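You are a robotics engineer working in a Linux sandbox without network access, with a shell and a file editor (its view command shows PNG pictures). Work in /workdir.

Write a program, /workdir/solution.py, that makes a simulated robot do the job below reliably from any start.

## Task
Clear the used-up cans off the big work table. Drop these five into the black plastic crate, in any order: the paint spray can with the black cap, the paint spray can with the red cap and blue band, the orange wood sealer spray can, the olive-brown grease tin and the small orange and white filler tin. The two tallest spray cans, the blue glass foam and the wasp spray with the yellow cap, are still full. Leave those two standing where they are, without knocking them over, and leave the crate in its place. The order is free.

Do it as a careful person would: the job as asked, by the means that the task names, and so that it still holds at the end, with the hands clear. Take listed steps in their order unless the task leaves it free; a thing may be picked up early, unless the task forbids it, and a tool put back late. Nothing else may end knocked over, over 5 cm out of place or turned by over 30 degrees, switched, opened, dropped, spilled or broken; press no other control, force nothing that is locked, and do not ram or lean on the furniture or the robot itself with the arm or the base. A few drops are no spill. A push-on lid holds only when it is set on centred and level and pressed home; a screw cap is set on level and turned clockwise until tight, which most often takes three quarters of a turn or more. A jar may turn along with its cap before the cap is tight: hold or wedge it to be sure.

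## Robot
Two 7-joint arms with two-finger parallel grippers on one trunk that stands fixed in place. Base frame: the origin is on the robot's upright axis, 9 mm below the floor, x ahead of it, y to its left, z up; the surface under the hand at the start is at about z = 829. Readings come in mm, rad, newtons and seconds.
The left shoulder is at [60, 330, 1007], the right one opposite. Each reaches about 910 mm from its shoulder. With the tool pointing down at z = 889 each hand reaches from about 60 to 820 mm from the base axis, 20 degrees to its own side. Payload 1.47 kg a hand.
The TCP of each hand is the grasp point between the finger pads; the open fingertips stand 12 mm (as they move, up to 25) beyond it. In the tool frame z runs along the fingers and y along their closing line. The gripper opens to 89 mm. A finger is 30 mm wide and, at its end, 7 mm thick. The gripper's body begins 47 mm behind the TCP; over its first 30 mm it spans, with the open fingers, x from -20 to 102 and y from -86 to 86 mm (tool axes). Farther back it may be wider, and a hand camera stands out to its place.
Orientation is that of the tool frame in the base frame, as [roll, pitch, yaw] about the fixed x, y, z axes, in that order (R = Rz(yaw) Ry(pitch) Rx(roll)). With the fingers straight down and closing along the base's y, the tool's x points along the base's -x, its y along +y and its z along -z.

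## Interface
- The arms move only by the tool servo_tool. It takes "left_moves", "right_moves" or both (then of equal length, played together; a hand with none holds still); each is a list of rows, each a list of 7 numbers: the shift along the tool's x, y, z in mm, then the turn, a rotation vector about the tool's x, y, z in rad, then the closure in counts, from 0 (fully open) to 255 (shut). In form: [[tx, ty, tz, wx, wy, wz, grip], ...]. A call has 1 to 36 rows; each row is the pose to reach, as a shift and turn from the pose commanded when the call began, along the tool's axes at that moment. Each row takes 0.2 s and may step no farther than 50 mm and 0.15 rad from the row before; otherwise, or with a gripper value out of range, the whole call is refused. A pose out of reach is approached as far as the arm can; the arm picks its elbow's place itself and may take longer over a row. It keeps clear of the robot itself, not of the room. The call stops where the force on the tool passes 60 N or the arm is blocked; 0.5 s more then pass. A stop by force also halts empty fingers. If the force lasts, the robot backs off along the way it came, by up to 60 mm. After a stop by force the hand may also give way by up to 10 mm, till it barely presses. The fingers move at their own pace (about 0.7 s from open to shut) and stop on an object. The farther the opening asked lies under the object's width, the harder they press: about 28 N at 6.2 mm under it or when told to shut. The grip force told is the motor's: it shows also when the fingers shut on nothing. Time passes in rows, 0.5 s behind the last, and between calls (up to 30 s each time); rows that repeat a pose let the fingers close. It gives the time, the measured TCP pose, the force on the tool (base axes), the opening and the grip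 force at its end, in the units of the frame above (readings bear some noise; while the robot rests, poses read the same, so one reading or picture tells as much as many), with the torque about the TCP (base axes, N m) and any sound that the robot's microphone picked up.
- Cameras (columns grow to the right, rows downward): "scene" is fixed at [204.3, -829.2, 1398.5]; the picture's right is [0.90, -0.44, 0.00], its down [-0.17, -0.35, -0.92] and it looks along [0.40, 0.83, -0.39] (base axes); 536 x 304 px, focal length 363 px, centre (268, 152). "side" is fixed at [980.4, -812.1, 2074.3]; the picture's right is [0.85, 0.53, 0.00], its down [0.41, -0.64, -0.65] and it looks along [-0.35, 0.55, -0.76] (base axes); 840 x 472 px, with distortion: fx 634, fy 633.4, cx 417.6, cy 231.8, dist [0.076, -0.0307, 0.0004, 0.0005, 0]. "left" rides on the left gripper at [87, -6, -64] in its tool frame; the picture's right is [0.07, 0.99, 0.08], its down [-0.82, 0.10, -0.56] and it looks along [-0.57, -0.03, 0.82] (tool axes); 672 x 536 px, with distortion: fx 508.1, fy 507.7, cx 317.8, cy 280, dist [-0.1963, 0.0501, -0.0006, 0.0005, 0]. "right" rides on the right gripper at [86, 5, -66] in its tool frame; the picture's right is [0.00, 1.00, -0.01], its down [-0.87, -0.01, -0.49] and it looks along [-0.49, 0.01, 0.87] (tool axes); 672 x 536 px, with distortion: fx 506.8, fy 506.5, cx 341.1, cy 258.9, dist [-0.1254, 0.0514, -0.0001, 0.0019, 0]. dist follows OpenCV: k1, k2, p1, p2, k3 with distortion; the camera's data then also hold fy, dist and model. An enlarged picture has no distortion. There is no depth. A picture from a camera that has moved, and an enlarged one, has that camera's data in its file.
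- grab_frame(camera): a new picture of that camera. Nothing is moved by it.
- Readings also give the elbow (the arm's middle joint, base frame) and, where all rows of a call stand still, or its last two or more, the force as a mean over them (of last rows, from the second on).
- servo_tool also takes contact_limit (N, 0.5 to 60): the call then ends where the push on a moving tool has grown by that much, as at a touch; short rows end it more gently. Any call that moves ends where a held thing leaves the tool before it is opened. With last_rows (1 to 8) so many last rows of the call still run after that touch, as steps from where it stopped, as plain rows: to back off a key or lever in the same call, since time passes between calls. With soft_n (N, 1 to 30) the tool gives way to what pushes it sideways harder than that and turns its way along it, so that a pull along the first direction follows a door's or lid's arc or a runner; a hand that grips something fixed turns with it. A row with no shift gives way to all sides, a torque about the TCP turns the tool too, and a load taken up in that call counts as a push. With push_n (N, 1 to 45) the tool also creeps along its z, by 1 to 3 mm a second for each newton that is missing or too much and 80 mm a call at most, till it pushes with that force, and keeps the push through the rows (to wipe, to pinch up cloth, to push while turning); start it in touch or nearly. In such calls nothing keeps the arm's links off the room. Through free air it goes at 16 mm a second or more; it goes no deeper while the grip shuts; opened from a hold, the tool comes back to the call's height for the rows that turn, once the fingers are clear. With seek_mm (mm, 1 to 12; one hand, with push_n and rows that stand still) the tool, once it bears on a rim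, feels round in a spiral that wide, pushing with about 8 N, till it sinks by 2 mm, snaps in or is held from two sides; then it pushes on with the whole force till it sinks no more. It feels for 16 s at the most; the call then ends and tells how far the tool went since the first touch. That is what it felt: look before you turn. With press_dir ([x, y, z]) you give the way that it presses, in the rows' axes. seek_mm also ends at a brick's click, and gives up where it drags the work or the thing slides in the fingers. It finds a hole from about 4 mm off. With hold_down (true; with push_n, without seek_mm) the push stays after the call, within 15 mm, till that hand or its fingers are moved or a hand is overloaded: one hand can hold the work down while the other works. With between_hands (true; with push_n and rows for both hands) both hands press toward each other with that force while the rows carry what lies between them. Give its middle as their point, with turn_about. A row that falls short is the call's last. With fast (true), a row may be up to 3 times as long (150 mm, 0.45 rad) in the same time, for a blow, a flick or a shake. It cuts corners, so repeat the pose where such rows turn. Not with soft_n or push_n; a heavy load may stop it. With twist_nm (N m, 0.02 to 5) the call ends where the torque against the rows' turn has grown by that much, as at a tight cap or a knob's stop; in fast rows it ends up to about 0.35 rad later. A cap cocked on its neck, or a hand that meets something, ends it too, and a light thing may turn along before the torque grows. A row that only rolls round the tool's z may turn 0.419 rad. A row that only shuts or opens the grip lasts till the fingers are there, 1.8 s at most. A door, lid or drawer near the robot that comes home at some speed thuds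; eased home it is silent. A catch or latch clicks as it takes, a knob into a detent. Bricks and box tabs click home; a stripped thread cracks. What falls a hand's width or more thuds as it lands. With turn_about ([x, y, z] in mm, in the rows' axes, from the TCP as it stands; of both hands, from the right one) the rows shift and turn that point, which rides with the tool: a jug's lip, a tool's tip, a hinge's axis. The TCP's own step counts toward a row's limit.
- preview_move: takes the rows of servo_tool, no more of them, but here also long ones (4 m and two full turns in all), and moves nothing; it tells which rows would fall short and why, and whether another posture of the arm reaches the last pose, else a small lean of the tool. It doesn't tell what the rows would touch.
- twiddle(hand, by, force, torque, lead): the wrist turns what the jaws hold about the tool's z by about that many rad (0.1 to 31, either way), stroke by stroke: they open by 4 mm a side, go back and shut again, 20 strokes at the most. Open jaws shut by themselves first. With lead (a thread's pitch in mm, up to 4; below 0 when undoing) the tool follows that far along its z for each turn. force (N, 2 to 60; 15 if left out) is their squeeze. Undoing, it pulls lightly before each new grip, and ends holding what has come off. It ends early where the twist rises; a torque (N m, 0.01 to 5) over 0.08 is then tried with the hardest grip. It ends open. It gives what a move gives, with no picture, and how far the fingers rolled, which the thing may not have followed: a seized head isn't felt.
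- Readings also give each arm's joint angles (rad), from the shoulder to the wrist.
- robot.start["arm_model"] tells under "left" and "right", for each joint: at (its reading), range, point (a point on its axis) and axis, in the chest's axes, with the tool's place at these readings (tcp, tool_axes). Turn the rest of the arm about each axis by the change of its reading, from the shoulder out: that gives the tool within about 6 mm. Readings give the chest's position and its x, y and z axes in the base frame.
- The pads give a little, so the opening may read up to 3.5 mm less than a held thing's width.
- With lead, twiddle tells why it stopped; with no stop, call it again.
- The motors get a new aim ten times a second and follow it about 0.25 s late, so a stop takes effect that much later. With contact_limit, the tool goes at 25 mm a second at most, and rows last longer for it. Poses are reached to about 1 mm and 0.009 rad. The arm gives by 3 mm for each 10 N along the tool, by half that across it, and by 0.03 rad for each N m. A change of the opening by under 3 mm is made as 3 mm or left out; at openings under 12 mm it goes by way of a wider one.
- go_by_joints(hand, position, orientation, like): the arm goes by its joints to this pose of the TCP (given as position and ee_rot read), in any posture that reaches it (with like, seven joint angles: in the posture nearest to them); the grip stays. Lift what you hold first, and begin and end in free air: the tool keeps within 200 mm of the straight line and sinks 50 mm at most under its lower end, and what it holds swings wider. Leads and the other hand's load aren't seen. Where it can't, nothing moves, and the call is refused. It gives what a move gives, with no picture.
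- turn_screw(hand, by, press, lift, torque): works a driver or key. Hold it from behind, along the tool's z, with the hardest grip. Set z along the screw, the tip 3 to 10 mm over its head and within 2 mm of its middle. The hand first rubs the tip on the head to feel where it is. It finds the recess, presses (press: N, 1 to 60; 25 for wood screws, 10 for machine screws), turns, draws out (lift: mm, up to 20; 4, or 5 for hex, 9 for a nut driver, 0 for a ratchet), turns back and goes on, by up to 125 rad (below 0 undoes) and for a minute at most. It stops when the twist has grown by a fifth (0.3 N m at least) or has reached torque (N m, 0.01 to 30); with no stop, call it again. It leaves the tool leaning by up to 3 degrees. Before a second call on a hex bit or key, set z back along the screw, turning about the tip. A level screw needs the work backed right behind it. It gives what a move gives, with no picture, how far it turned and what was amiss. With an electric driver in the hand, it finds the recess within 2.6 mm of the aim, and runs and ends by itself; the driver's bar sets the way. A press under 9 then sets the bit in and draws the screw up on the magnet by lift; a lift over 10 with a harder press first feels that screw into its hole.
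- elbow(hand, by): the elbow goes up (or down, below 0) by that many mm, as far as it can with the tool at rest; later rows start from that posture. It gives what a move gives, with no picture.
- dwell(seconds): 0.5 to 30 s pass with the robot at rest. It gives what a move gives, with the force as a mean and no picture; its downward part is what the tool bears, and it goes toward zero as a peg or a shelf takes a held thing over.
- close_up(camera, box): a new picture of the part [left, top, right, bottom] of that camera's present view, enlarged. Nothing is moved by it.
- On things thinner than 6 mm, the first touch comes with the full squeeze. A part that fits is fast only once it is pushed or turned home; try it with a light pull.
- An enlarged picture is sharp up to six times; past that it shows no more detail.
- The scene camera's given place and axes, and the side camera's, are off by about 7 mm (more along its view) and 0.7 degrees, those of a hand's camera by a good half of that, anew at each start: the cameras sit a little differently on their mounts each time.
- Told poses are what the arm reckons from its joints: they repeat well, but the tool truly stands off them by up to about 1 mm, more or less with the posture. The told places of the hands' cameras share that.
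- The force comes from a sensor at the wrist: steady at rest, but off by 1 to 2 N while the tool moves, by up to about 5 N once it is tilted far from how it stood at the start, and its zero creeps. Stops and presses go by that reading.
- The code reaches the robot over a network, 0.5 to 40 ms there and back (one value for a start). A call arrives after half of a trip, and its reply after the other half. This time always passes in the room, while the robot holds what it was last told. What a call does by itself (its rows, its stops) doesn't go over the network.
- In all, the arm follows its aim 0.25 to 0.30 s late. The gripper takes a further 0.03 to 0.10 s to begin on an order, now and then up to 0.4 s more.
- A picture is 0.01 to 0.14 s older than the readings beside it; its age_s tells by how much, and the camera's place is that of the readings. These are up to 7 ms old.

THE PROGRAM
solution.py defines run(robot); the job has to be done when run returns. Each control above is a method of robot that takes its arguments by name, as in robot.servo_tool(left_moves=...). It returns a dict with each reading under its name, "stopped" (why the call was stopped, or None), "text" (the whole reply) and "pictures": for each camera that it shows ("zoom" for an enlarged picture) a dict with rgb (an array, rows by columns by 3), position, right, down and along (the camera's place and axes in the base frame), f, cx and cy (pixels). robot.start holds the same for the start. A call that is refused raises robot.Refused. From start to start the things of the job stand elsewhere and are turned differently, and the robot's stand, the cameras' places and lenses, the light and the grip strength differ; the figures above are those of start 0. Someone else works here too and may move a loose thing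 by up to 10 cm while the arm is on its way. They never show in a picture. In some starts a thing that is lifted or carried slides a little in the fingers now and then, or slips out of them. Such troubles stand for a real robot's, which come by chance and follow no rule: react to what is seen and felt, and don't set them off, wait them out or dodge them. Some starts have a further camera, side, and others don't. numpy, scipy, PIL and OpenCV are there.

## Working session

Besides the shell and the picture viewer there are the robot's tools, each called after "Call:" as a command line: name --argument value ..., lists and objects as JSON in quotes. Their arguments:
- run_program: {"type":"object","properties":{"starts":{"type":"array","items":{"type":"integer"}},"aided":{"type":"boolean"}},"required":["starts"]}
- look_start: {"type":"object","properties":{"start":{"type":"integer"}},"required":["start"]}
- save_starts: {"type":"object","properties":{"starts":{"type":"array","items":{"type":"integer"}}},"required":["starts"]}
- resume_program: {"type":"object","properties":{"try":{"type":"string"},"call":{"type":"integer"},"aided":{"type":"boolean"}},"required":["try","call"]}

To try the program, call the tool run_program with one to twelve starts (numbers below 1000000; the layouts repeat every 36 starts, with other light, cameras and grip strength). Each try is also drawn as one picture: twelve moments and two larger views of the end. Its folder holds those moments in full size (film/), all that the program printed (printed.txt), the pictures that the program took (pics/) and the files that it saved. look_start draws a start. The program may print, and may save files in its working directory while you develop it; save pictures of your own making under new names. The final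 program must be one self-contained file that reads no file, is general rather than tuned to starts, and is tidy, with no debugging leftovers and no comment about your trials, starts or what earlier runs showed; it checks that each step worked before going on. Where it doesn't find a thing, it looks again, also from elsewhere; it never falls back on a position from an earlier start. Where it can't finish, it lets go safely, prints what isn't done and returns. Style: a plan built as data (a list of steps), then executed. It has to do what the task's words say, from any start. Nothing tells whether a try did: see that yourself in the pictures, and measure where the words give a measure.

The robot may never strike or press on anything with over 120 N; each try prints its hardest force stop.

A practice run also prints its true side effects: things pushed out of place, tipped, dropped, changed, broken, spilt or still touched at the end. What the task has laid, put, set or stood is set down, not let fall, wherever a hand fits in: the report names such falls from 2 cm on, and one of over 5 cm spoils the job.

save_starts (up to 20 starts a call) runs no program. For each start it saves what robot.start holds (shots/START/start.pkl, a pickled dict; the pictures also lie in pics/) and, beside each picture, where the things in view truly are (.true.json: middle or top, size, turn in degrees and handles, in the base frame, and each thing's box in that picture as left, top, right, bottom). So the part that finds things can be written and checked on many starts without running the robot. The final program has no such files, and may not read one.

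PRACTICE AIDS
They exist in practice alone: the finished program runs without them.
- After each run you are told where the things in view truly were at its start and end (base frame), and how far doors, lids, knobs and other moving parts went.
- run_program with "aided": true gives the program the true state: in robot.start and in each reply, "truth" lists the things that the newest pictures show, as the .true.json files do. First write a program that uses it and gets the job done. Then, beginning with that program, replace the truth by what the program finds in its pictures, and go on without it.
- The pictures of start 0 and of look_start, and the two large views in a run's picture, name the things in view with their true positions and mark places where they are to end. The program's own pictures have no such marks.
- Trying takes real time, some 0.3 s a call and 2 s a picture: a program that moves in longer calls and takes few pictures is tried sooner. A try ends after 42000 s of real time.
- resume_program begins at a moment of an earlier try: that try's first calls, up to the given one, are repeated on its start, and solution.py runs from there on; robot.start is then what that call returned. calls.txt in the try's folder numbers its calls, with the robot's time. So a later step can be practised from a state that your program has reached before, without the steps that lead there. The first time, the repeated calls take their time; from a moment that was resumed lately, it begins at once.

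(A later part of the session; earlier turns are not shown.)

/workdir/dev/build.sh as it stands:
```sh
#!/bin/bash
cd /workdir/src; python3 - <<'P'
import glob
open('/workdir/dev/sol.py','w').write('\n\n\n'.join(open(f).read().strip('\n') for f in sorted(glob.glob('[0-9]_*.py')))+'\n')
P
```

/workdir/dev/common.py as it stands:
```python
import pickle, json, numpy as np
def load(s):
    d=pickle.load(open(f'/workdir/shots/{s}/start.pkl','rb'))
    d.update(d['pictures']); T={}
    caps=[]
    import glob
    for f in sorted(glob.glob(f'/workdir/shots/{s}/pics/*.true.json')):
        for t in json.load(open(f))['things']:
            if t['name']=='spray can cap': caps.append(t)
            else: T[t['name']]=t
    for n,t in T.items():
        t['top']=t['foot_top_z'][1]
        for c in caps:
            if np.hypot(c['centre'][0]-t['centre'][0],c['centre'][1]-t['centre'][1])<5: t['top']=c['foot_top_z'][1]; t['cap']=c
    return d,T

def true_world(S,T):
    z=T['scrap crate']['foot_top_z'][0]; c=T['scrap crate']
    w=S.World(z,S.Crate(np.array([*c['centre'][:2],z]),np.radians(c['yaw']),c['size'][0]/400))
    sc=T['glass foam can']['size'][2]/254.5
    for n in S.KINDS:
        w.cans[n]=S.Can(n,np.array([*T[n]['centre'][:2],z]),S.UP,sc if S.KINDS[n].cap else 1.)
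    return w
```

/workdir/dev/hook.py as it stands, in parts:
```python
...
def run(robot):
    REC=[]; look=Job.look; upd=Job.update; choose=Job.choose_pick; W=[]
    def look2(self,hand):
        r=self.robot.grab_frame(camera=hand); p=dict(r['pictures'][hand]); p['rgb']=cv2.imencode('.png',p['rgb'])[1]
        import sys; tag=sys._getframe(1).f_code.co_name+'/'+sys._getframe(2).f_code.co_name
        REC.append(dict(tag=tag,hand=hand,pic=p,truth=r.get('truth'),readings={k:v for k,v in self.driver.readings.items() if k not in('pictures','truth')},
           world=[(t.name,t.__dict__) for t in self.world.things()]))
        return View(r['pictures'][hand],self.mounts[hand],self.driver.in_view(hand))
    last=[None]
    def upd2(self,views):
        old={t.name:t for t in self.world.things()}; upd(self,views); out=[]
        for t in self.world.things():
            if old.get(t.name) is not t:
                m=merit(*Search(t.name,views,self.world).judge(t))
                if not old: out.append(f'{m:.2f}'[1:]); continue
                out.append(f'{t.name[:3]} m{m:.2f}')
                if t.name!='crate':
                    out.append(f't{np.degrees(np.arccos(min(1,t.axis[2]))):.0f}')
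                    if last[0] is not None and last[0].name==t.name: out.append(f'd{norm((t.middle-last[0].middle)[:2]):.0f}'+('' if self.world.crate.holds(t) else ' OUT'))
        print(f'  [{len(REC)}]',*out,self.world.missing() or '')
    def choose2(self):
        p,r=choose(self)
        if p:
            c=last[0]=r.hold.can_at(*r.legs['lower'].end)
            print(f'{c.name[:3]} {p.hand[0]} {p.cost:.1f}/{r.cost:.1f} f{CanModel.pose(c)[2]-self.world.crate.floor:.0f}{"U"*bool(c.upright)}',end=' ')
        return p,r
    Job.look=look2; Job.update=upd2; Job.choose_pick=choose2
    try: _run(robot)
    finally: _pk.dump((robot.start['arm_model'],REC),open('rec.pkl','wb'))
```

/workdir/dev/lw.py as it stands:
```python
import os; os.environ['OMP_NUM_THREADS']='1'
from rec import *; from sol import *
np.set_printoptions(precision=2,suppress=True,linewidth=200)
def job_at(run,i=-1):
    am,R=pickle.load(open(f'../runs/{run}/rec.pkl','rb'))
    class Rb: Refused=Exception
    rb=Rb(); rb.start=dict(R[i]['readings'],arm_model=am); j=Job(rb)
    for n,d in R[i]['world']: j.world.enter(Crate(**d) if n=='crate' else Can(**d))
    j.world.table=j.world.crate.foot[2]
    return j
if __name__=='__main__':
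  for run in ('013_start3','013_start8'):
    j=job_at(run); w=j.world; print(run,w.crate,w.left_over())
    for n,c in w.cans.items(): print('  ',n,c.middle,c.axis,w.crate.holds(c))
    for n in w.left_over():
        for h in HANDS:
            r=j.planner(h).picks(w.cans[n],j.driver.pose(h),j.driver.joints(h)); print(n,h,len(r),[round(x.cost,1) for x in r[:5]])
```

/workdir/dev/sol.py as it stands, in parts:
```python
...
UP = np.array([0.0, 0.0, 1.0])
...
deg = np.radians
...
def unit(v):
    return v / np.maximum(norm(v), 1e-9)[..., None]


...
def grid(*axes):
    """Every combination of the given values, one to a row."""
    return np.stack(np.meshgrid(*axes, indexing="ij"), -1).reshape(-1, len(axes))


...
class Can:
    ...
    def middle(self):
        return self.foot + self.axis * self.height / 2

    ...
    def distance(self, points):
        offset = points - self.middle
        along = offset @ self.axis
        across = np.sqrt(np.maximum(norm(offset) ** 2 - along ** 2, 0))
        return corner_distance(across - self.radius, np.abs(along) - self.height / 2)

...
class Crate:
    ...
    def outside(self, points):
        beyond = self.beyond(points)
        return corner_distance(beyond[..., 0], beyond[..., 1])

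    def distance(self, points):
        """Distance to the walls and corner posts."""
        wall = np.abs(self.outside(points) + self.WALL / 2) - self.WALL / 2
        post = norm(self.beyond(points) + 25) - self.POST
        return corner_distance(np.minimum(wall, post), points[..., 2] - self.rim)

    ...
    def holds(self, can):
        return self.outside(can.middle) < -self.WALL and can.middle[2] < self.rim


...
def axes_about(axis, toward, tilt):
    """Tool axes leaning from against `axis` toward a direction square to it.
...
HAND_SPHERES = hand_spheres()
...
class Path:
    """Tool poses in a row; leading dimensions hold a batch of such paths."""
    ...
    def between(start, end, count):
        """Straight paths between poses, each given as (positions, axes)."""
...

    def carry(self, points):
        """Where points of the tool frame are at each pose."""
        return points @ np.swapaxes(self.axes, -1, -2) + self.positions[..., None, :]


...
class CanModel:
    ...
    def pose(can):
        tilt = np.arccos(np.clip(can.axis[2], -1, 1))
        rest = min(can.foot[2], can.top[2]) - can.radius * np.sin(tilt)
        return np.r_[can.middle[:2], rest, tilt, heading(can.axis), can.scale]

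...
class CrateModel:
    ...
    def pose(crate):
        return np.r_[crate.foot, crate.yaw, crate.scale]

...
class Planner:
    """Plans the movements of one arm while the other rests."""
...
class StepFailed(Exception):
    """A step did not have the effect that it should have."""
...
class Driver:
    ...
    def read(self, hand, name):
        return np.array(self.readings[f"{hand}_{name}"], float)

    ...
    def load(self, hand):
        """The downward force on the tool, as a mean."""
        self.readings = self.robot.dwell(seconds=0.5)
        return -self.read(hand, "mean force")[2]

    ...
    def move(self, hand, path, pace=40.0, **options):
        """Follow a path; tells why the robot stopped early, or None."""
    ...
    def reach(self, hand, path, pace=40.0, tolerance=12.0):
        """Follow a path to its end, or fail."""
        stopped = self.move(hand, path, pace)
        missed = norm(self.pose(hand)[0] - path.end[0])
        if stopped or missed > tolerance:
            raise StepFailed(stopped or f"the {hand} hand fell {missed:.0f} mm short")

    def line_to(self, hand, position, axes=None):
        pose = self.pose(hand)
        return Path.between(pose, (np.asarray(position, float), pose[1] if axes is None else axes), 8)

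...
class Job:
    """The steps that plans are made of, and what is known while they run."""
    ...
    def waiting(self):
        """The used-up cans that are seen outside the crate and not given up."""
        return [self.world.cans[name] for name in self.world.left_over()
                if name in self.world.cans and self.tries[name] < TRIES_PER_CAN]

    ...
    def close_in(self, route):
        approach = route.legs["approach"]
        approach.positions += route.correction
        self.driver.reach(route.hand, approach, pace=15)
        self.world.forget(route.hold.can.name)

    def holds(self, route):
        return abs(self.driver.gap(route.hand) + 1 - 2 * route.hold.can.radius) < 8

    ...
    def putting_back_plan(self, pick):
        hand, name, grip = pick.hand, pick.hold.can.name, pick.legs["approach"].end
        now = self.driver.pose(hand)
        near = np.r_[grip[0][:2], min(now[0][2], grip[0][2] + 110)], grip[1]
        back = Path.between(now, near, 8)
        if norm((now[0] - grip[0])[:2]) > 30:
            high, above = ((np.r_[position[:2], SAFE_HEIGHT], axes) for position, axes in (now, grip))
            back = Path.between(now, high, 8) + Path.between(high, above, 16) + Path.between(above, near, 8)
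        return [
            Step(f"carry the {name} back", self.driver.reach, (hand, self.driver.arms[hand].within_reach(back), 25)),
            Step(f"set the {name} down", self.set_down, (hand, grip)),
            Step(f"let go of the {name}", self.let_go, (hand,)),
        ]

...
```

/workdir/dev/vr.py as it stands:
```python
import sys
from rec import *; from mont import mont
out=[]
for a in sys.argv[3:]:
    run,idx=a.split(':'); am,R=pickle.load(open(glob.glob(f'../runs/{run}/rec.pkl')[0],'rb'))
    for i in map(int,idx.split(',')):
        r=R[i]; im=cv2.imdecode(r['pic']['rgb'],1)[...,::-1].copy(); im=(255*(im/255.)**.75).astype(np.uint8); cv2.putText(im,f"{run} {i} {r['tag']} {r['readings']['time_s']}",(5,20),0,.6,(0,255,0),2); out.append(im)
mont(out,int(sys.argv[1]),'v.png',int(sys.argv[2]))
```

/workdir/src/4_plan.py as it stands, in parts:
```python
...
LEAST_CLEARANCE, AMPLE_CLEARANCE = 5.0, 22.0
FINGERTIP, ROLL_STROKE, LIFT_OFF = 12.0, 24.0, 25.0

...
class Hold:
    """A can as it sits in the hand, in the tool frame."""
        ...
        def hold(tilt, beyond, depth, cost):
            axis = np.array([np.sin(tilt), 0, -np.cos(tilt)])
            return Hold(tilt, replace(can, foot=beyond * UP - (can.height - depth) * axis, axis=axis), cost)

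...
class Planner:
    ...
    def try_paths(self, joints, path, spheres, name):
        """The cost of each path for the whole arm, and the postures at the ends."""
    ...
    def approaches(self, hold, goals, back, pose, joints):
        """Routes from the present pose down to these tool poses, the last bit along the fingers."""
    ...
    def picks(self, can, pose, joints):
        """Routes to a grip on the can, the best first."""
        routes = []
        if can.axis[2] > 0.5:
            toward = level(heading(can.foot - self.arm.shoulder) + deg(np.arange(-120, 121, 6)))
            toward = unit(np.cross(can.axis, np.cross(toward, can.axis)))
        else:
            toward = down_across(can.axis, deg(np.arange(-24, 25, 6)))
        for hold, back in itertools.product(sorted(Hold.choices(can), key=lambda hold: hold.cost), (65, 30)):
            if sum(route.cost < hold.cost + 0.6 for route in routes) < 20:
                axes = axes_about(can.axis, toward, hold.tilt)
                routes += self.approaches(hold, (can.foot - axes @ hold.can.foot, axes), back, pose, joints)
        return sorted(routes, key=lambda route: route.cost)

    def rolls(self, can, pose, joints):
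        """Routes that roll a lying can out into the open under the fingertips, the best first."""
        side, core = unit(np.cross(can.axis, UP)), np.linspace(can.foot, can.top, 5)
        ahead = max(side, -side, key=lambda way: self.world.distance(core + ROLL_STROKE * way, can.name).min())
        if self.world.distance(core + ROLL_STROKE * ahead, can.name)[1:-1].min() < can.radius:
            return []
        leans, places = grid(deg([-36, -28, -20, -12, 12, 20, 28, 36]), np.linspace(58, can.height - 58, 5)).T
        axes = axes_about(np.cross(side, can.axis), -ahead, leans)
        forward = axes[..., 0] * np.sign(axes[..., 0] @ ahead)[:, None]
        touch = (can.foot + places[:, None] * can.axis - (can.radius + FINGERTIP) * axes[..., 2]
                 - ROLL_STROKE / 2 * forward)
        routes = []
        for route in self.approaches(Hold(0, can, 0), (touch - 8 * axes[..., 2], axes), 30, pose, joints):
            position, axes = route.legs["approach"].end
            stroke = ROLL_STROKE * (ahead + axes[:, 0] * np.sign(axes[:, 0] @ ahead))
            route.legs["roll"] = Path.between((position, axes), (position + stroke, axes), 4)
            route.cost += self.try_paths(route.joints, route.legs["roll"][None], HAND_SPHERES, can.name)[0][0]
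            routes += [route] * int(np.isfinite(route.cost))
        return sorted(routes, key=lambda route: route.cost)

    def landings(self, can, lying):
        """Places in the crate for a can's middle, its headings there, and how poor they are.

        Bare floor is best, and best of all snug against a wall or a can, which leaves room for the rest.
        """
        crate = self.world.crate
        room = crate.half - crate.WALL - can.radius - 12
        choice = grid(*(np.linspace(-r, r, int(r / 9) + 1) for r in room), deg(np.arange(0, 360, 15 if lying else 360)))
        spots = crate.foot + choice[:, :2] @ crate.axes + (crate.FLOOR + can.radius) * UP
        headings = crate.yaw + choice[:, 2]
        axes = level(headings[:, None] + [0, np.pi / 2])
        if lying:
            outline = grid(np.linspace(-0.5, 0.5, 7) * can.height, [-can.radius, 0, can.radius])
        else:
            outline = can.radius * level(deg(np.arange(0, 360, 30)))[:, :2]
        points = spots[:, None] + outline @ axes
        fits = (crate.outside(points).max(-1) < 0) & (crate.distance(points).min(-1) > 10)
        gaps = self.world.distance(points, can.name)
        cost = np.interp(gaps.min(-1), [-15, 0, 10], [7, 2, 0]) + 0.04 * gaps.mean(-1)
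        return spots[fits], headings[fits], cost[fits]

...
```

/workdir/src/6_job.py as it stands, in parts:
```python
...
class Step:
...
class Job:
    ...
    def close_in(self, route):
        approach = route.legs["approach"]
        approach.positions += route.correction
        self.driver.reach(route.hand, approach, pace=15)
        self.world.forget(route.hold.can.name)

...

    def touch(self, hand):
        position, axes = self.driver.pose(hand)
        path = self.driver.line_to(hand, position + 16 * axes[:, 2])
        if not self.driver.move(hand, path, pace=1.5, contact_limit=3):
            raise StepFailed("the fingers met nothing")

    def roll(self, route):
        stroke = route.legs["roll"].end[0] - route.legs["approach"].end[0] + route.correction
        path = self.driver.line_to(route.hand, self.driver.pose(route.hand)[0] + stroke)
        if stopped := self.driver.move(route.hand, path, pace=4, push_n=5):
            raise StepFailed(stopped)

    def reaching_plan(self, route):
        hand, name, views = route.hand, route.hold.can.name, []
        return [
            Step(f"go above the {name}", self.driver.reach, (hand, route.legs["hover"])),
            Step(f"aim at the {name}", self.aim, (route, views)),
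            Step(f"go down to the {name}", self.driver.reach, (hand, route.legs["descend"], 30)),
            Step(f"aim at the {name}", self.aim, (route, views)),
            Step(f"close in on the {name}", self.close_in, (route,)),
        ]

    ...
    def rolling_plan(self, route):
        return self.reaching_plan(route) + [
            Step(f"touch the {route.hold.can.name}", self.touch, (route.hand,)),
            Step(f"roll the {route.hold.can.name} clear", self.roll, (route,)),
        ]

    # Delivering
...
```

```bash
cd /workdir/src && python3 - <<'E'
s=open('4_plan.py').read()
a=s.index('        if self.world.distance(core + ROLL_STROKE * ahead'); b=s.index('        routes = []\n        for route in self.approaches(Hold(0')
s=s[:a]+'''        if self.world.distance(core + ROLL_STROKE * ahead, can.name)[1:-1].min() < can.radius:
            return []
        leans, cants, shifts = grid(deg([-36, -28, -20, -12, 12, 20, 28, 36]), deg([-36, -18, 0, 18, 36]),
                                    np.linspace(-1, 1, 3) * (can.height / 2 - 58)).T
        square = axes_about(np.cross(side, can.axis), -ahead, leans)
        axes = square @ Rotation.from_rotvec(cants[:, None] * (1, 0, 0)).as_matrix()
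        forward = axes[..., 0] * np.sign(axes[..., 0] @ ahead)[:, None]
        tip = FINGERTIP * axes[..., 2] + FINGER_SIDE * np.sign(cants)[:, None] * axes[..., 1]
        start = (can.middle + shifts[:, None] * can.axis - (can.radius + FEEL) * square[..., 2]
                 - tip - ROLL_STROKE / 2 * forward)
'''+s[b:]
s=s.replace('(touch - 8 * axes[..., 2], axes)','(start, axes)')
s=s.replace('''            stroke = ROLL_STROKE * (ahead + axes[:, 0] * np.sign(axes[:, 0] @ ahead))
            route.legs["roll"] = Path.between((position, axes), (position + stroke, axes), 4)
''','''            forward = axes[:, 0] * np.sign(axes[:, 0] @ ahead)
            touch = position + FEEL * np.cross(can.axis, forward) * np.sign(ahead @ side), axes
            route.legs["touch"] = Path.between((position, axes), touch, 1)
            route.legs["roll"] = Path.between(touch, (touch[0] + ROLL_STROKE * (ahead + forward), axes), 4)
''')
s=s.replace('FINGERTIP, ROLL_STROKE, LIFT_OFF = 12.0, 24.0, 25.0','FINGERTIP, FINGER_SIDE = 12.0, 51.0\nFEEL, ROLL_STROKE, LIFT_OFF = 8.0, 24.0, 25.0')
open('4_plan.py','w').write(s)
s=open('6_job.py').read()
a=s.index('    def touch('); b=s.index('    def reaching_plan(')
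s=s[:a]+'''    def roll(self, route):
        """Feel for the can's top, then stroke across it with a light push."""
        hand = route.hand
        near, touch, end = (route.legs[label].end[0] for label in ("approach", "touch", "roll"))
        position, axes = self.driver.pose(hand)
        if not self.driver.move(hand, self.driver.line_to(hand, position + 2 * (touch - near)), 1.5, contact_limit=3):
            raise StepFailed("the fingers met nothing")
        stroke = self.driver.line_to(hand, self.driver.pose(hand)[0] + end - touch)
        if stopped := self.driver.move(hand, stroke, 4, push_n=5, press_dir=(unit(touch - near) @ axes).tolist()):
            raise StepFailed(stopped)

'''+s[b:]
s=s.replace('''        approach.positions += route.correction
        self.driver.reach(route.hand, approach, pace=15)
''','''        self.driver.reach(route.hand, Path(approach.positions + route.correction, approach.axes), pace=15)
''')
s=s.replace('''        return self.reaching_plan(route) + [
            Step(f"touch the {route.hold.can.name}", self.touch, (route.hand,)),
            Step(f"roll the {route.hold.can.name} clear", self.roll, (route,)),
        ]
''','''        return self.reaching_plan(route) + [Step(f"roll the {route.hold.can.name} clear", self.roll, (route,))]
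''')
open('6_job.py','w').write(s)
E
cd ../dev; ./build.sh; python3 mc.py 1 20 > /tmp/a & python3 mc.py 2 20 > /tmp/b; wait; cat /tmp/b /tmp/a | grep -E "roll|STUCK"
```

```text
21 woo wall [ 704. -173.] 1 28 ['roll 1.2', 'pick 3.2/9.3'] 2
5 fil wall [640. -14.] 0 54 ['STUCK'] 0
0 gre wall [700. -78.] 2 80 ['roll 1.3', 'roll 1.3', 'pick 4.8/8.6'] 2
15 gre wall [605. 252.] 3 9 ['roll 1.3', 'pick 3.8/8.1'] 3
23 fil wall [ 731. -271.] 2 19 ['STUCK'] 0
24 gre wall [800. 247.] 0 241 ['roll 1.5', 'roll 1.4', 'pick 2.4/6.9'] 4
12 gre wall [667.  13.] 2 70 ['roll 1.3', 'roll 1.3', 'pick 2.3/8.0'] 4
20 woo wall [671. 136.] 2 37 ['roll 1.2', 'pick 2.8/8.2'] 4
3 woo wall [804.  62.] 1 323 ['roll 1.3', 'roll 1.3', 'pick 1.5/7.0'] 3
9 fil wall [691.  26.] 1 58 ['STUCK'] 0
2 fil wall [765. 273.] 1 162 ['roll 1.4', 'pick 2.1/6.2'] 2
20 gre can [722. 338.] 56 0 ['roll 1.7', 'pick 4.7/8.7'] 3
```

```bash
cd /workdir/dev && python3 - <<'E'
s=open('hook.py').read()
s=s.replace("    Job.look=look2;","""    global measure_slide; ms=measure_slide
    def measure_slide(v,c):
        s=ms(v,c)
        if s>4: print(f's{s:.0f}',end=' ')
        return s
    Job.look=look2;""")
open('hook.py','w').write(s)
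E
cat > hook_roll.py <<'E'

_run2=run
def run(robot):
    land=Planner.landings; choose=Job.choose_pick; st=dict(n=0)
    def land2(self,can,lying):
        if st['n']>1: return land(self,can,lying)
        g=grid(np.arange(450,700,15.),np.arange(-400,400,15.),[self.world.table+can.radius],deg(np.arange(0,360,30.)))
        d=self.world.distance(g[:,:3],can.name); g=g[(d>125)&(self.world.crate.outside(g[:,:3])>0)]
        return g[:,:3],g[:,3],np.zeros(len(g))
    def choose2(self):
        st['n']+=1; self.world.dropped_in-={n for n,c in self.world.cans.items() if not self.world.crate.holds(c)}
        print([(c.name[:3],c.middle.round().tolist(),c.axis.round(2).tolist()) for c in self.waiting() if not c.upright])
        if st['n']>4: raise StepFailed('end')
        return (None,None) if st['n'] in (2,3) else choose(self)
    Planner.landings=land2; Job.choose_pick=choose2
    _run2(robot)
E
cat sol.py hook.py hook_roll.py > ../solution.py
```

```text
(no output)
```

Call:
run_program --starts '[13,14]'

```text
start 13: the program ran to its end; ended at 206 s after 111 calls; force stops 0; side effects: spray can/cap on the floor; spray can/cap was pushed out of place; spray can/cap came off; picture: runs/021_start13/film.png
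truly, at the start (base frame, mm): black paint can middle [393.0, 194.0, 905.0], turned -90.0 degrees; scrap crate middle [796.0, -176.0, 893.0], turned -95.0 degrees; red paint can middle [466.0, -501.0, 916.0], turned -77.0 degrees; wood sealer can middle [586.0, -209.0, 913.0], turned -174.0 degrees; grease tin middle [505.0, 132.0, 889.0], turned -5.0 degrees; filler tin middle [347.0, -195.0, 879.0], turned 76.0 degrees; glass foam can middle [412.0, 1.0, 948.0], turned -158.0 degrees; wasp spray can middle [377.0, -395.0, 945.0], turned 145.0 degrees; spray can cap middle [377.0, -395.0, 1069.0], turned 145.0 degrees; spray can cap middle [412.0, 1.0, 1074.0], turned -158.0 degrees; spray can cap middle [393.0, 194.0, 989.0], turned -90.0 degrees; spray can cap middle [586.0, -209.0, 1005.0], turned -174.0 degrees; spray can cap middle [466.0, -501.0, 1010.0], turned -77.0 degrees
truly, at the end (base frame, mm): black paint can middle [825.0, -158.0, 859.0], turned 104.0 degrees; scrap crate middle [796.0, -176.0, 893.0], turned -95.0 degrees; red paint can middle [473.0, 388.0, 848.0], turned 97.0 degrees; wood sealer can middle [586.0, -209.0, 913.0], turned -174.0 degrees; grease tin middle [505.0, 132.0, 889.0], turned -5.0 degrees; filler tin middle [347.0, -195.0, 879.0], turned 76.0 degrees; glass foam can middle [412.0, 1.0, 948.0], turned -158.0 degrees; wasp spray can middle [377.0, -395.0, 945.0], turned 145.0 degrees; spray can cap middle [377.0, -395.0, 1069.0], turned 145.0 degrees
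truly, parts that move: left screw slides from 0 (shut) to 22 (open) mm: 0 at the start, 0 to 0 on the way, 0 at the end; right screw slides from 0 (shut) to 22 (open) mm: 0 at the start, 0 to 0 on the way, 0 at the end; teal drill trigger slides from 0 (shut) to 8 (open) mm: -0 at the start, -0 to -0 on the way, -0 at the end; nail slides from 0 (shut) to 22 (open) mm: 0 at the start, 0 to 0 on the way, 0 at the end
  [14] .39 .54 .50 .49 .47 .46 .45 .41 
[]
red r 0.3/4.4 f-6   [25] red m0.39 t92 d21 OUT 
[('red', [458.0, 370.0, 852.0], [-1.0, -0.01, -0.03])]
  [32] red m0.34 t92 d42 OUT 
[('red', [466.0, 389.0, 847.0], [-1.0, -0.08, -0.03])]
Could not aim at the red paint can: the red paint can moved
  [37] red m0.33 t91 d42 OUT 
[('red', [465.0, 389.0, 847.0], [-1.0, -0.06, -0.01])]
bla l 0.3/9.4 f161   [48] bla m0.34 t90 d73 
[('red', [465.0, 389.0, 847.0], [-1.0, -0.06, -0.01])]
Could not clear a can: end
Not done: the filler tin is not in the crate; the wood sealer can is not in the crate; the grease tin is not in the crate; the red paint can is not in the crate

start 14: the program ran to its end; ended at 84 s after 45 calls; force stops 0; side effects: none; picture: runs/021_start14/film.png
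truly, at the start (base frame, mm): black paint can middle [533.0, 314.0, 912.0], turned 114.0 degrees; scrap crate middle [849.0, -184.0, 907.0], turned 86.0 degrees; red paint can middle [544.0, -649.0, 922.0], turned -34.0 degrees; wood sealer can middle [543.0, -67.0, 920.0], turned 126.0 degrees; grease tin middle [419.0, 62.0, 904.0], turned 43.0 degrees; filler tin middle [470.0, -330.0, 894.0], turned -112.0 degrees; glass foam can middle [815.0, 125.0, 951.0], turned -17.0 degrees; wasp spray can middle [603.0, -216.0, 949.0], turned 58.0 degrees; spray can cap middle [543.0, -67.0, 1003.0], turned 126.0 degrees; spray can cap middle [533.0, 314.0, 988.0], turned 114.0 degrees; spray can cap middle [603.0, -216.0, 1062.0], turned 58.0 degrees
truly, at the end (base frame, mm): black paint can middle [533.0, 314.0, 912.0], turned 114.0 degrees; scrap crate middle [849.0, -184.0, 907.0], turned 86.0 degrees; red paint can middle [544.0, -649.0, 922.0], turned -34.0 degrees; wood sealer can middle [543.0, -67.0, 920.0], turned 126.0 degrees; grease tin middle [419.0, 62.0, 904.0], turned 43.0 degrees; filler tin middle [470.0, -330.0, 894.0], turned -112.0 degrees; glass foam can middle [815.0, 125.0, 951.0], turned -17.0 degrees; wasp spray can middle [603.0, -216.0, 949.0], turned 58.0 degrees; spray can cap middle [533.0, 314.0, 988.0], turned 114.0 degrees
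  [14] .37 .49 .48 .48 .47 .46 .50 .46 
[]
red r 0.3/2.8 f-7 Could not aim at the red paint can: it is 5 mm off its planned place
  [21] 
[]
Could not clear a can: no hand can get at what is left
Not done: the filler tin is not in the crate; the red paint can is not in the crate; the black paint can is not in the crate; the grease tin is not in the crate; the wood sealer can is not in the crate
```

```bash
cd /workdir/dev && python3 vr.py 4 480 021_start13:18,19,24,27,31,33,36,47; python3 - <<'E'
import pickle
am,R=pickle.load(open('../runs/021_start13/rec.pkl','rb'))
print([(i,r['tag'][:7],r['hand'][0]) for i,r in enumerate(R)][14:])
E
```

```text
[(14, 'aim/exe', 'r'), (15, 'aim/exe', 'l'), (16, 'aim/exe', 'r'), (17, 'aim/exe', 'l'), (18, 'check_l', 'r'), (19, 'check_l', 'r'), (20, 'check_c', 'l'), (21, 'check_c', 'l'), (22, 'look_fr', 'r'), (23, 'look_fr', 'r'), (24, 'review/', 'l'), (25, 'aim/exe', 'l'), (26, 'aim/exe', 'r'), (27, 'aim/exe', 'l'), (28, 'aim/exe', 'r'), (29, 'look_fr', 'l'), (30, 'look_fr', 'l'), (31, 'review/', 'r'), (32, 'aim/exe', 'l'), (33, 'aim/exe', 'r'), (34, 'look_fr', 'l'), (35, 'look_fr', 'l'), (36, 'review/', 'r'), (37, 'aim/exe', 'l'), (38, 'aim/exe', 'r'), (39, 'aim/exe', 'l'), (40, 'aim/exe', 'r'), (41, 'check_l', 'l'), (42, 'check_l', 'l'), (43, 'check_c', 'r'), (44, 'check_c', 'r'), (45, 'look_fr', 'l'), (46, 'look_fr', 'l'), (47, 'review/', 'r')]
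```

View /workdir/dev/v.png

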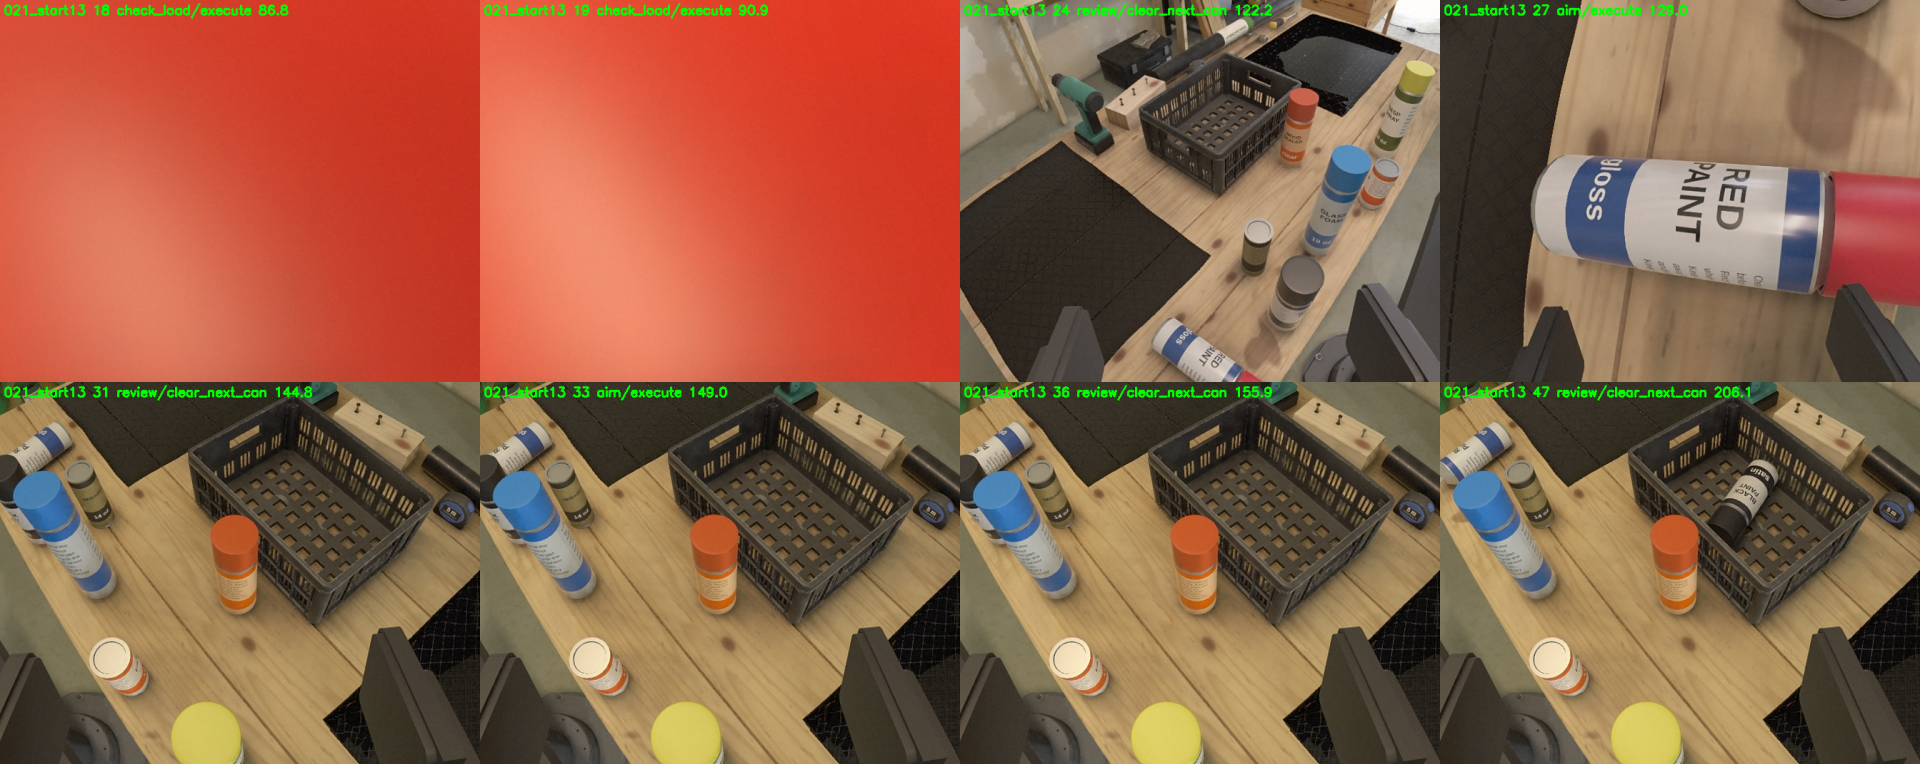

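View /workdir/runs/021_start13/film.png

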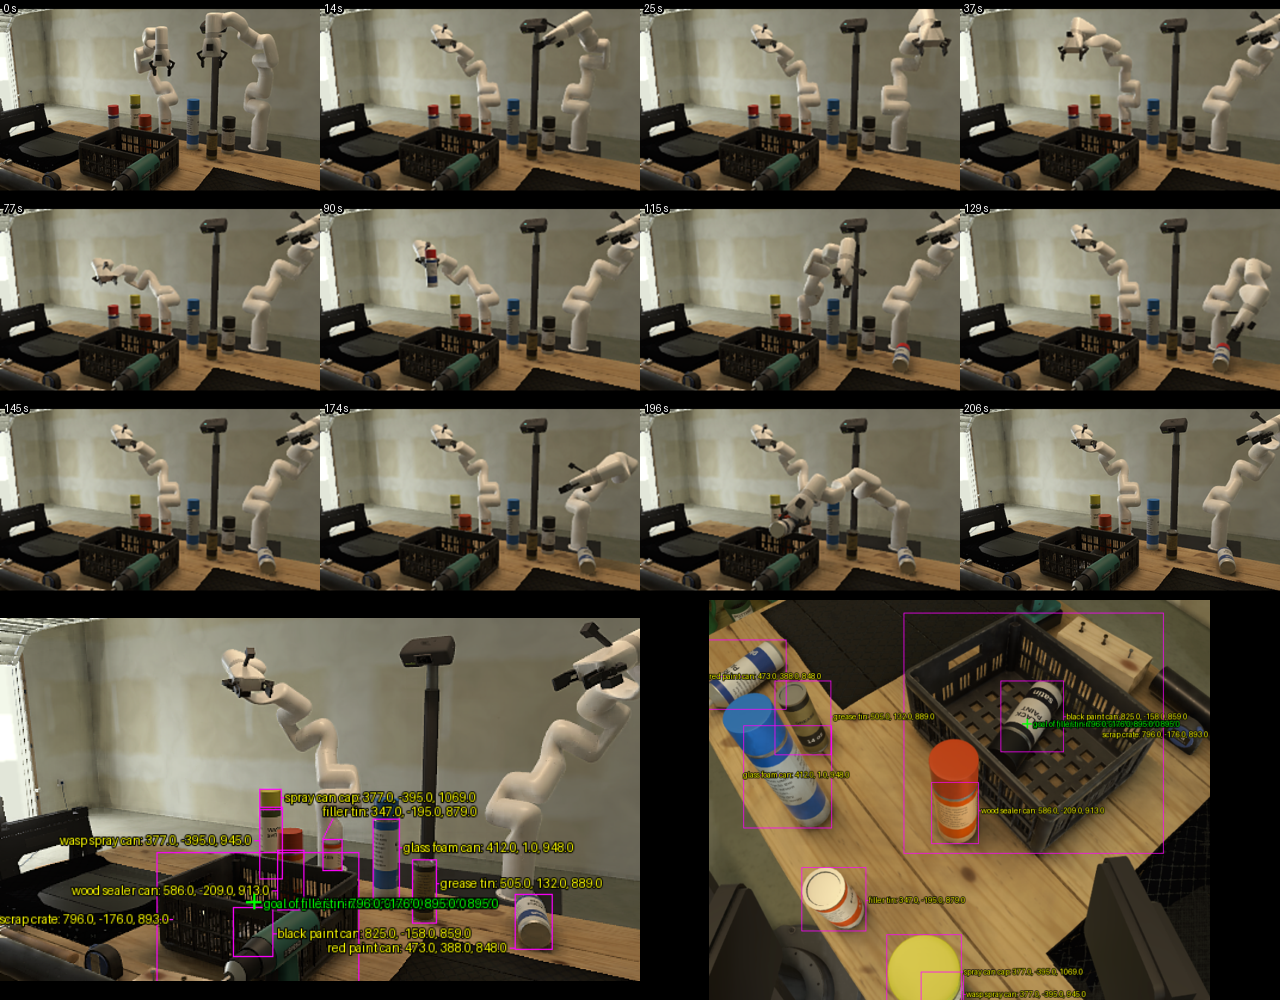

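```bash
cd /workdir/src && python3 - <<'E'
s=open('4_plan.py').read()
s=s.replace("np.linspace(-1, 1, 3) * (can.height / 2 - 58)).T","np.linspace(60, can.height - can.cap - 66, 3)).T").replace("leans, cants, shifts =","leans, cants, places =").replace("start = (can.middle + shifts[:, None]","start = (can.foot + places[:, None]")
open('4_plan.py','w').write(s)
E
cd ../dev; ./build.sh; cat sol.py hook.py hook_roll.py > ../solution.py
```

```text
(no output)
```

Call:
run_program --starts '[13,15]'

```text
start 13: the program ran to its end; ended at 217 s after 117 calls; force stops 0; side effects: none; picture: runs/022_start13/film.png
truly, at the start (base frame, mm): black paint can middle [393.0, 194.0, 905.0], turned -90.0 degrees; scrap crate middle [796.0, -176.0, 893.0], turned -95.0 degrees; red paint can middle [466.0, -501.0, 916.0], turned -77.0 degrees; wood sealer can middle [586.0, -209.0, 913.0], turned -174.0 degrees; grease tin middle [505.0, 132.0, 889.0], turned -5.0 degrees; filler tin middle [347.0, -195.0, 879.0], turned 76.0 degrees; glass foam can middle [412.0, 1.0, 948.0], turned -158.0 degrees; wasp spray can middle [377.0, -395.0, 945.0], turned 145.0 degrees; spray can cap middle [377.0, -395.0, 1069.0], turned 145.0 degrees; spray can cap middle [412.0, 1.0, 1074.0], turned -158.0 degrees; spray can cap middle [393.0, 194.0, 989.0], turned -90.0 degrees; spray can cap middle [586.0, -209.0, 1005.0], turned -174.0 degrees; spray can cap middle [466.0, -501.0, 1010.0], turned -77.0 degrees
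truly, at the end (base frame, mm): black paint can middle [824.0, -157.0, 859.0], turned 105.0 degrees; scrap crate middle [796.0, -175.0, 893.0], turned -95.0 degrees; red paint can middle [466.0, 402.0, 848.0], turned 90.0 degrees; wood sealer can middle [586.0, -209.0, 913.0], turned -174.0 degrees; grease tin middle [505.0, 132.0, 889.0], turned -5.0 degrees; filler tin middle [347.0, -195.0, 879.0], turned 76.0 degrees; glass foam can middle [412.0, 1.0, 948.0], turned -158.0 degrees; wasp spray can middle [377.0, -395.0, 945.0], turned 145.0 degrees; spray can cap middle [377.0, -395.0, 1069.0], turned 145.0 degrees
truly, parts that move: left screw slides from 0 (shut) to 22 (open) mm: 0 at the start, 0 to 0 on the way, 0 at the end; right screw slides from 0 (shut) to 22 (open) mm: 0 at the start, 0 to 0 on the way, 0 at the end; teal drill trigger slides from 0 (shut) to 8 (open) mm: -0 at the start, -0 to -0 on the way, -0 at the end; nail slides from 0 (shut) to 22 (open) mm: 0 at the start, 0 to 0 on the way, 0 at the end
  [14] .39 .53 .50 .49 .48 .46 .45 .41 
[]
red r 0.3/4.3 f-6   [25] red m0.40 t89 d7 OUT 
[('red', [454.0, 356.0, 848.0], [-1.0, 0.03, 0.02])]
  [32] red m0.36 t89 d28 OUT 
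[('red', [454.0, 378.0, 849.0], [-1.0, -0.02, 0.02])]
  [39] red m0.35 t91 d51 OUT 
[('red', [457.0, 401.0, 852.0], [-0.99, -0.11, -0.02])]
bla l 0.3/9.5 f161   [50] bla m0.36 t90 d72 
[('red', [457.0, 401.0, 852.0], [-0.99, -0.11, -0.02])]
Could not clear a can: end
Not done: the filler tin is not in the crate; the wood sealer can is not in the crate; the grease tin is not in the crate; the red paint can is not in the crate

start 15: the program ran to its end; ended at 204 s after 115 calls; force stops 0; side effects: none; picture: runs/022_start15/film.png
truly, at the start (base frame, mm): black paint can middle [419.0, 148.0, 899.0], turned -27.0 degrees; scrap crate middle [803.0, 18.0, 897.0], turned -83.0 degrees; red paint can middle [399.0, -465.0, 909.0], turned -80.0 degrees; wood sealer can middle [531.0, 195.0, 906.0], turned 143.0 degrees; grease tin middle [595.0, 22.0, 890.0], turned -41.0 degrees; filler tin middle [376.0, 32.0, 880.0], turned 120.0 degrees; glass foam can middle [672.0, 266.0, 938.0], turned 108.0 degrees; wasp spray can middle [616.0, -226.0, 935.0], turned 161.0 degrees; spray can cap middle [419.0, 148.0, 975.0], turned -27.0 degrees; spray can cap middle [531.0, 195.0, 990.0], turned 143.0 degrees; spray can cap middle [672.0, 266.0, 1053.0], turned 108.0 degrees; spray can cap middle [616.0, -226.0, 1048.0], turned 161.0 degrees; spray can cap middle [399.0, -465.0, 995.0], turned -80.0 degrees
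truly, at the end (base frame, mm): black paint can middle [419.0, 148.0, 899.0], turned -27.0 degrees; scrap crate middle [803.0, 18.0, 897.0], turned -83.0 degrees; red paint can middle [474.0, -325.0, 846.0], turned 98.0 degrees; wood sealer can middle [822.0, 8.0, 858.0], turned 22.0 degrees; grease tin middle [595.0, 22.0, 890.0], turned -41.0 degrees; filler tin middle [376.0, 32.0, 880.0], turned 120.0 degrees; glass foam can middle [672.0, 266.0, 938.0], turned 108.0 degrees; wasp spray can middle [616.0, -226.0, 935.0], turned 161.0 degrees
truly, parts that move: left screw slides from 0 (shut) to 22 (open) mm: 0 at the start, 0 to 0 on the way, 0 at the end; right screw slides from 0 (shut) to 22 (open) mm: 0 at the start, 0 to 0 on the way, 0 at the end; nail slides from 0 (shut) to 22 (open) mm: 0 at the start, 0 to 0 on the way, 0 at the end
  [14] .40 .53 .53 .51 .50 .52 .47 .42 
[]
red r 0.3/0.8 f-7   [25] red m0.44 t91 d4 OUT 
[('red', [467.0, -343.0, 847.0], [-1.0, 0.01, -0.03])]
Could not roll the red paint can clear: the fingers met nothing
  [32] red m0.43 t92 d11 OUT 
[('red', [467.0, -329.0, 847.0], [-1.0, 0.01, -0.04])]
  [39] red m0.45 t91 d14 OUT 
[('red', [467.0, -326.0, 846.0], [-0.99, -0.14, -0.03])]
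woo l 0.4/7.0 f20   [50] woo m0.37 t88 d10 
[('red', [467.0, -326.0, 846.0], [-0.99, -0.14, -0.03])]
Could not clear a can: end
Not done: the filler tin is not in the crate; the grease tin is not in the crate; the black paint can is not in the crate; the red paint can is not in the crate
```

```bash
cd /workdir/src && python3 - <<'E'
s=open('4_plan.py').read()
a=s.index('    def rolls('); b=s.index('    def landings(')
s=s[:a]+'''    def rolls(self, can, pose, joints):
        """Routes that roll a lying can out into the open under the fingertips, the best first.

        The hand leans away from what is behind the can, but no more than it must, or the can skids.
        """
        side, core = unit(np.cross(can.axis, UP)), np.linspace(can.foot, can.top, 5)
        ahead = max(side, -side, key=lambda way: self.world.distance(core + ROLL_STROKE * way, can.name).min())
        if self.world.distance(core + ROLL_STROKE * ahead, can.name)[1:-1].min() < can.radius:
            return []
        cants, places = grid(deg([-36, -18, 0, 18, 36]), np.linspace(60, can.height - can.cap - 66, 3)).T[..., None]
        routes = []
        for lean in deg([-26, -19, -8, 8, 19, 26]):
            square = axes_about(np.cross(side, can.axis), -ahead, lean)
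            forward, inward = square[:, 0] * np.sign(square[:, 0] @ ahead), square[:, 2]
            axes = square @ Rotation.from_rotvec(cants * (1, 0, 0)).as_matrix()
            tip = FINGERTIP * axes[..., 2] + FINGER_SIDE * np.sign(cants) * axes[..., 1]
            start = can.foot + places * can.axis - (can.radius + FEEL) * inward - ROLL_STROKE / 2 * forward - tip
            for route in self.approaches(Hold(lean, can, 12 * abs(lean)), (start, axes), 30, pose, joints):
                near = route.legs["approach"][-1:]
                route.legs["touch"] = near.shifted(FEEL * inward)
                route.legs["roll"] = route.legs["touch"].shifted(ROLL_STROKE * (ahead + forward))
                route.cost += self.try_paths(route.joints, route.legs["roll"][None], HAND_SPHERES, can.name)[0][0]
                routes.append(route)
        return sorted((route for route in routes if np.isfinite(route.cost)), key=lambda route: route.cost)

'''+s[b:]
open('4_plan.py','w').write(s)
s=open('2_arm.py').read()
s=s.replace('''    def carry(self, points):''','''    def shifted(self, shift):
        return Path(self.positions + shift, self.axes)

    def carry(self, points):''')
open('2_arm.py','w').write(s)
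s=open('6_job.py').read()
s=s.replace('''        approach = route.legs["approach"]
        self.driver.reach(route.hand, Path(approach.positions + route.correction, approach.axes), pace=15)
''','''        self.driver.reach(route.hand, route.legs["approach"].shifted(route.correction), pace=15)
''')
s=s.replace('pick.hold.can.name, pick.legs["approach"].end\n','pick.hold.can.name, pick.legs["approach"].shifted(pick.correction).end\n')
open('6_job.py','w').write(s)
E
cd ../dev; ./build.sh; cat sol.py hook.py > ../solution.py; python3 mc.py 1 20 > /tmp/a & python3 mc.py 2 20 > /tmp/b; wait; cat /tmp/b /tmp/a | grep -E "roll|STUCK"
```

```text
21 woo wall [ 704. -173.] 1 28 ['STUCK'] 0
5 fil wall [640. -14.] 0 54 ['STUCK'] 0
0 gre wall [700. -78.] 2 80 ['roll 6.2', 'roll 5.3', 'pick 4.8/8.6'] 2
15 gre wall [605. 252.] 3 9 ['roll 5.4', 'pick 3.8/8.1'] 3
23 fil wall [ 731. -271.] 2 19 ['STUCK'] 0
24 gre wall [800. 247.] 0 241 ['roll 6.5', 'roll 5.5', 'pick 2.4/6.9'] 3
12 gre wall [667.  13.] 2 70 ['roll 5.2', 'roll 4.4', 'pick 2.3/8.0'] 4
20 woo wall [671. 136.] 2 37 ['roll 3.5', 'pick 2.8/8.2'] 3
3 woo wall [804.  62.] 1 323 ['roll 5.7', 'roll 5.6', 'pick 1.5/7.0'] 3
9 fil wall [691.  26.] 1 58 ['STUCK'] 0
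2 fil wall [765. 273.] 1 162 ['roll 5.0', 'pick 2.1/6.2'] 2
20 gre can [722. 338.] 56 0 ['roll 7.3', 'pick 4.7/8.7'] 3
```

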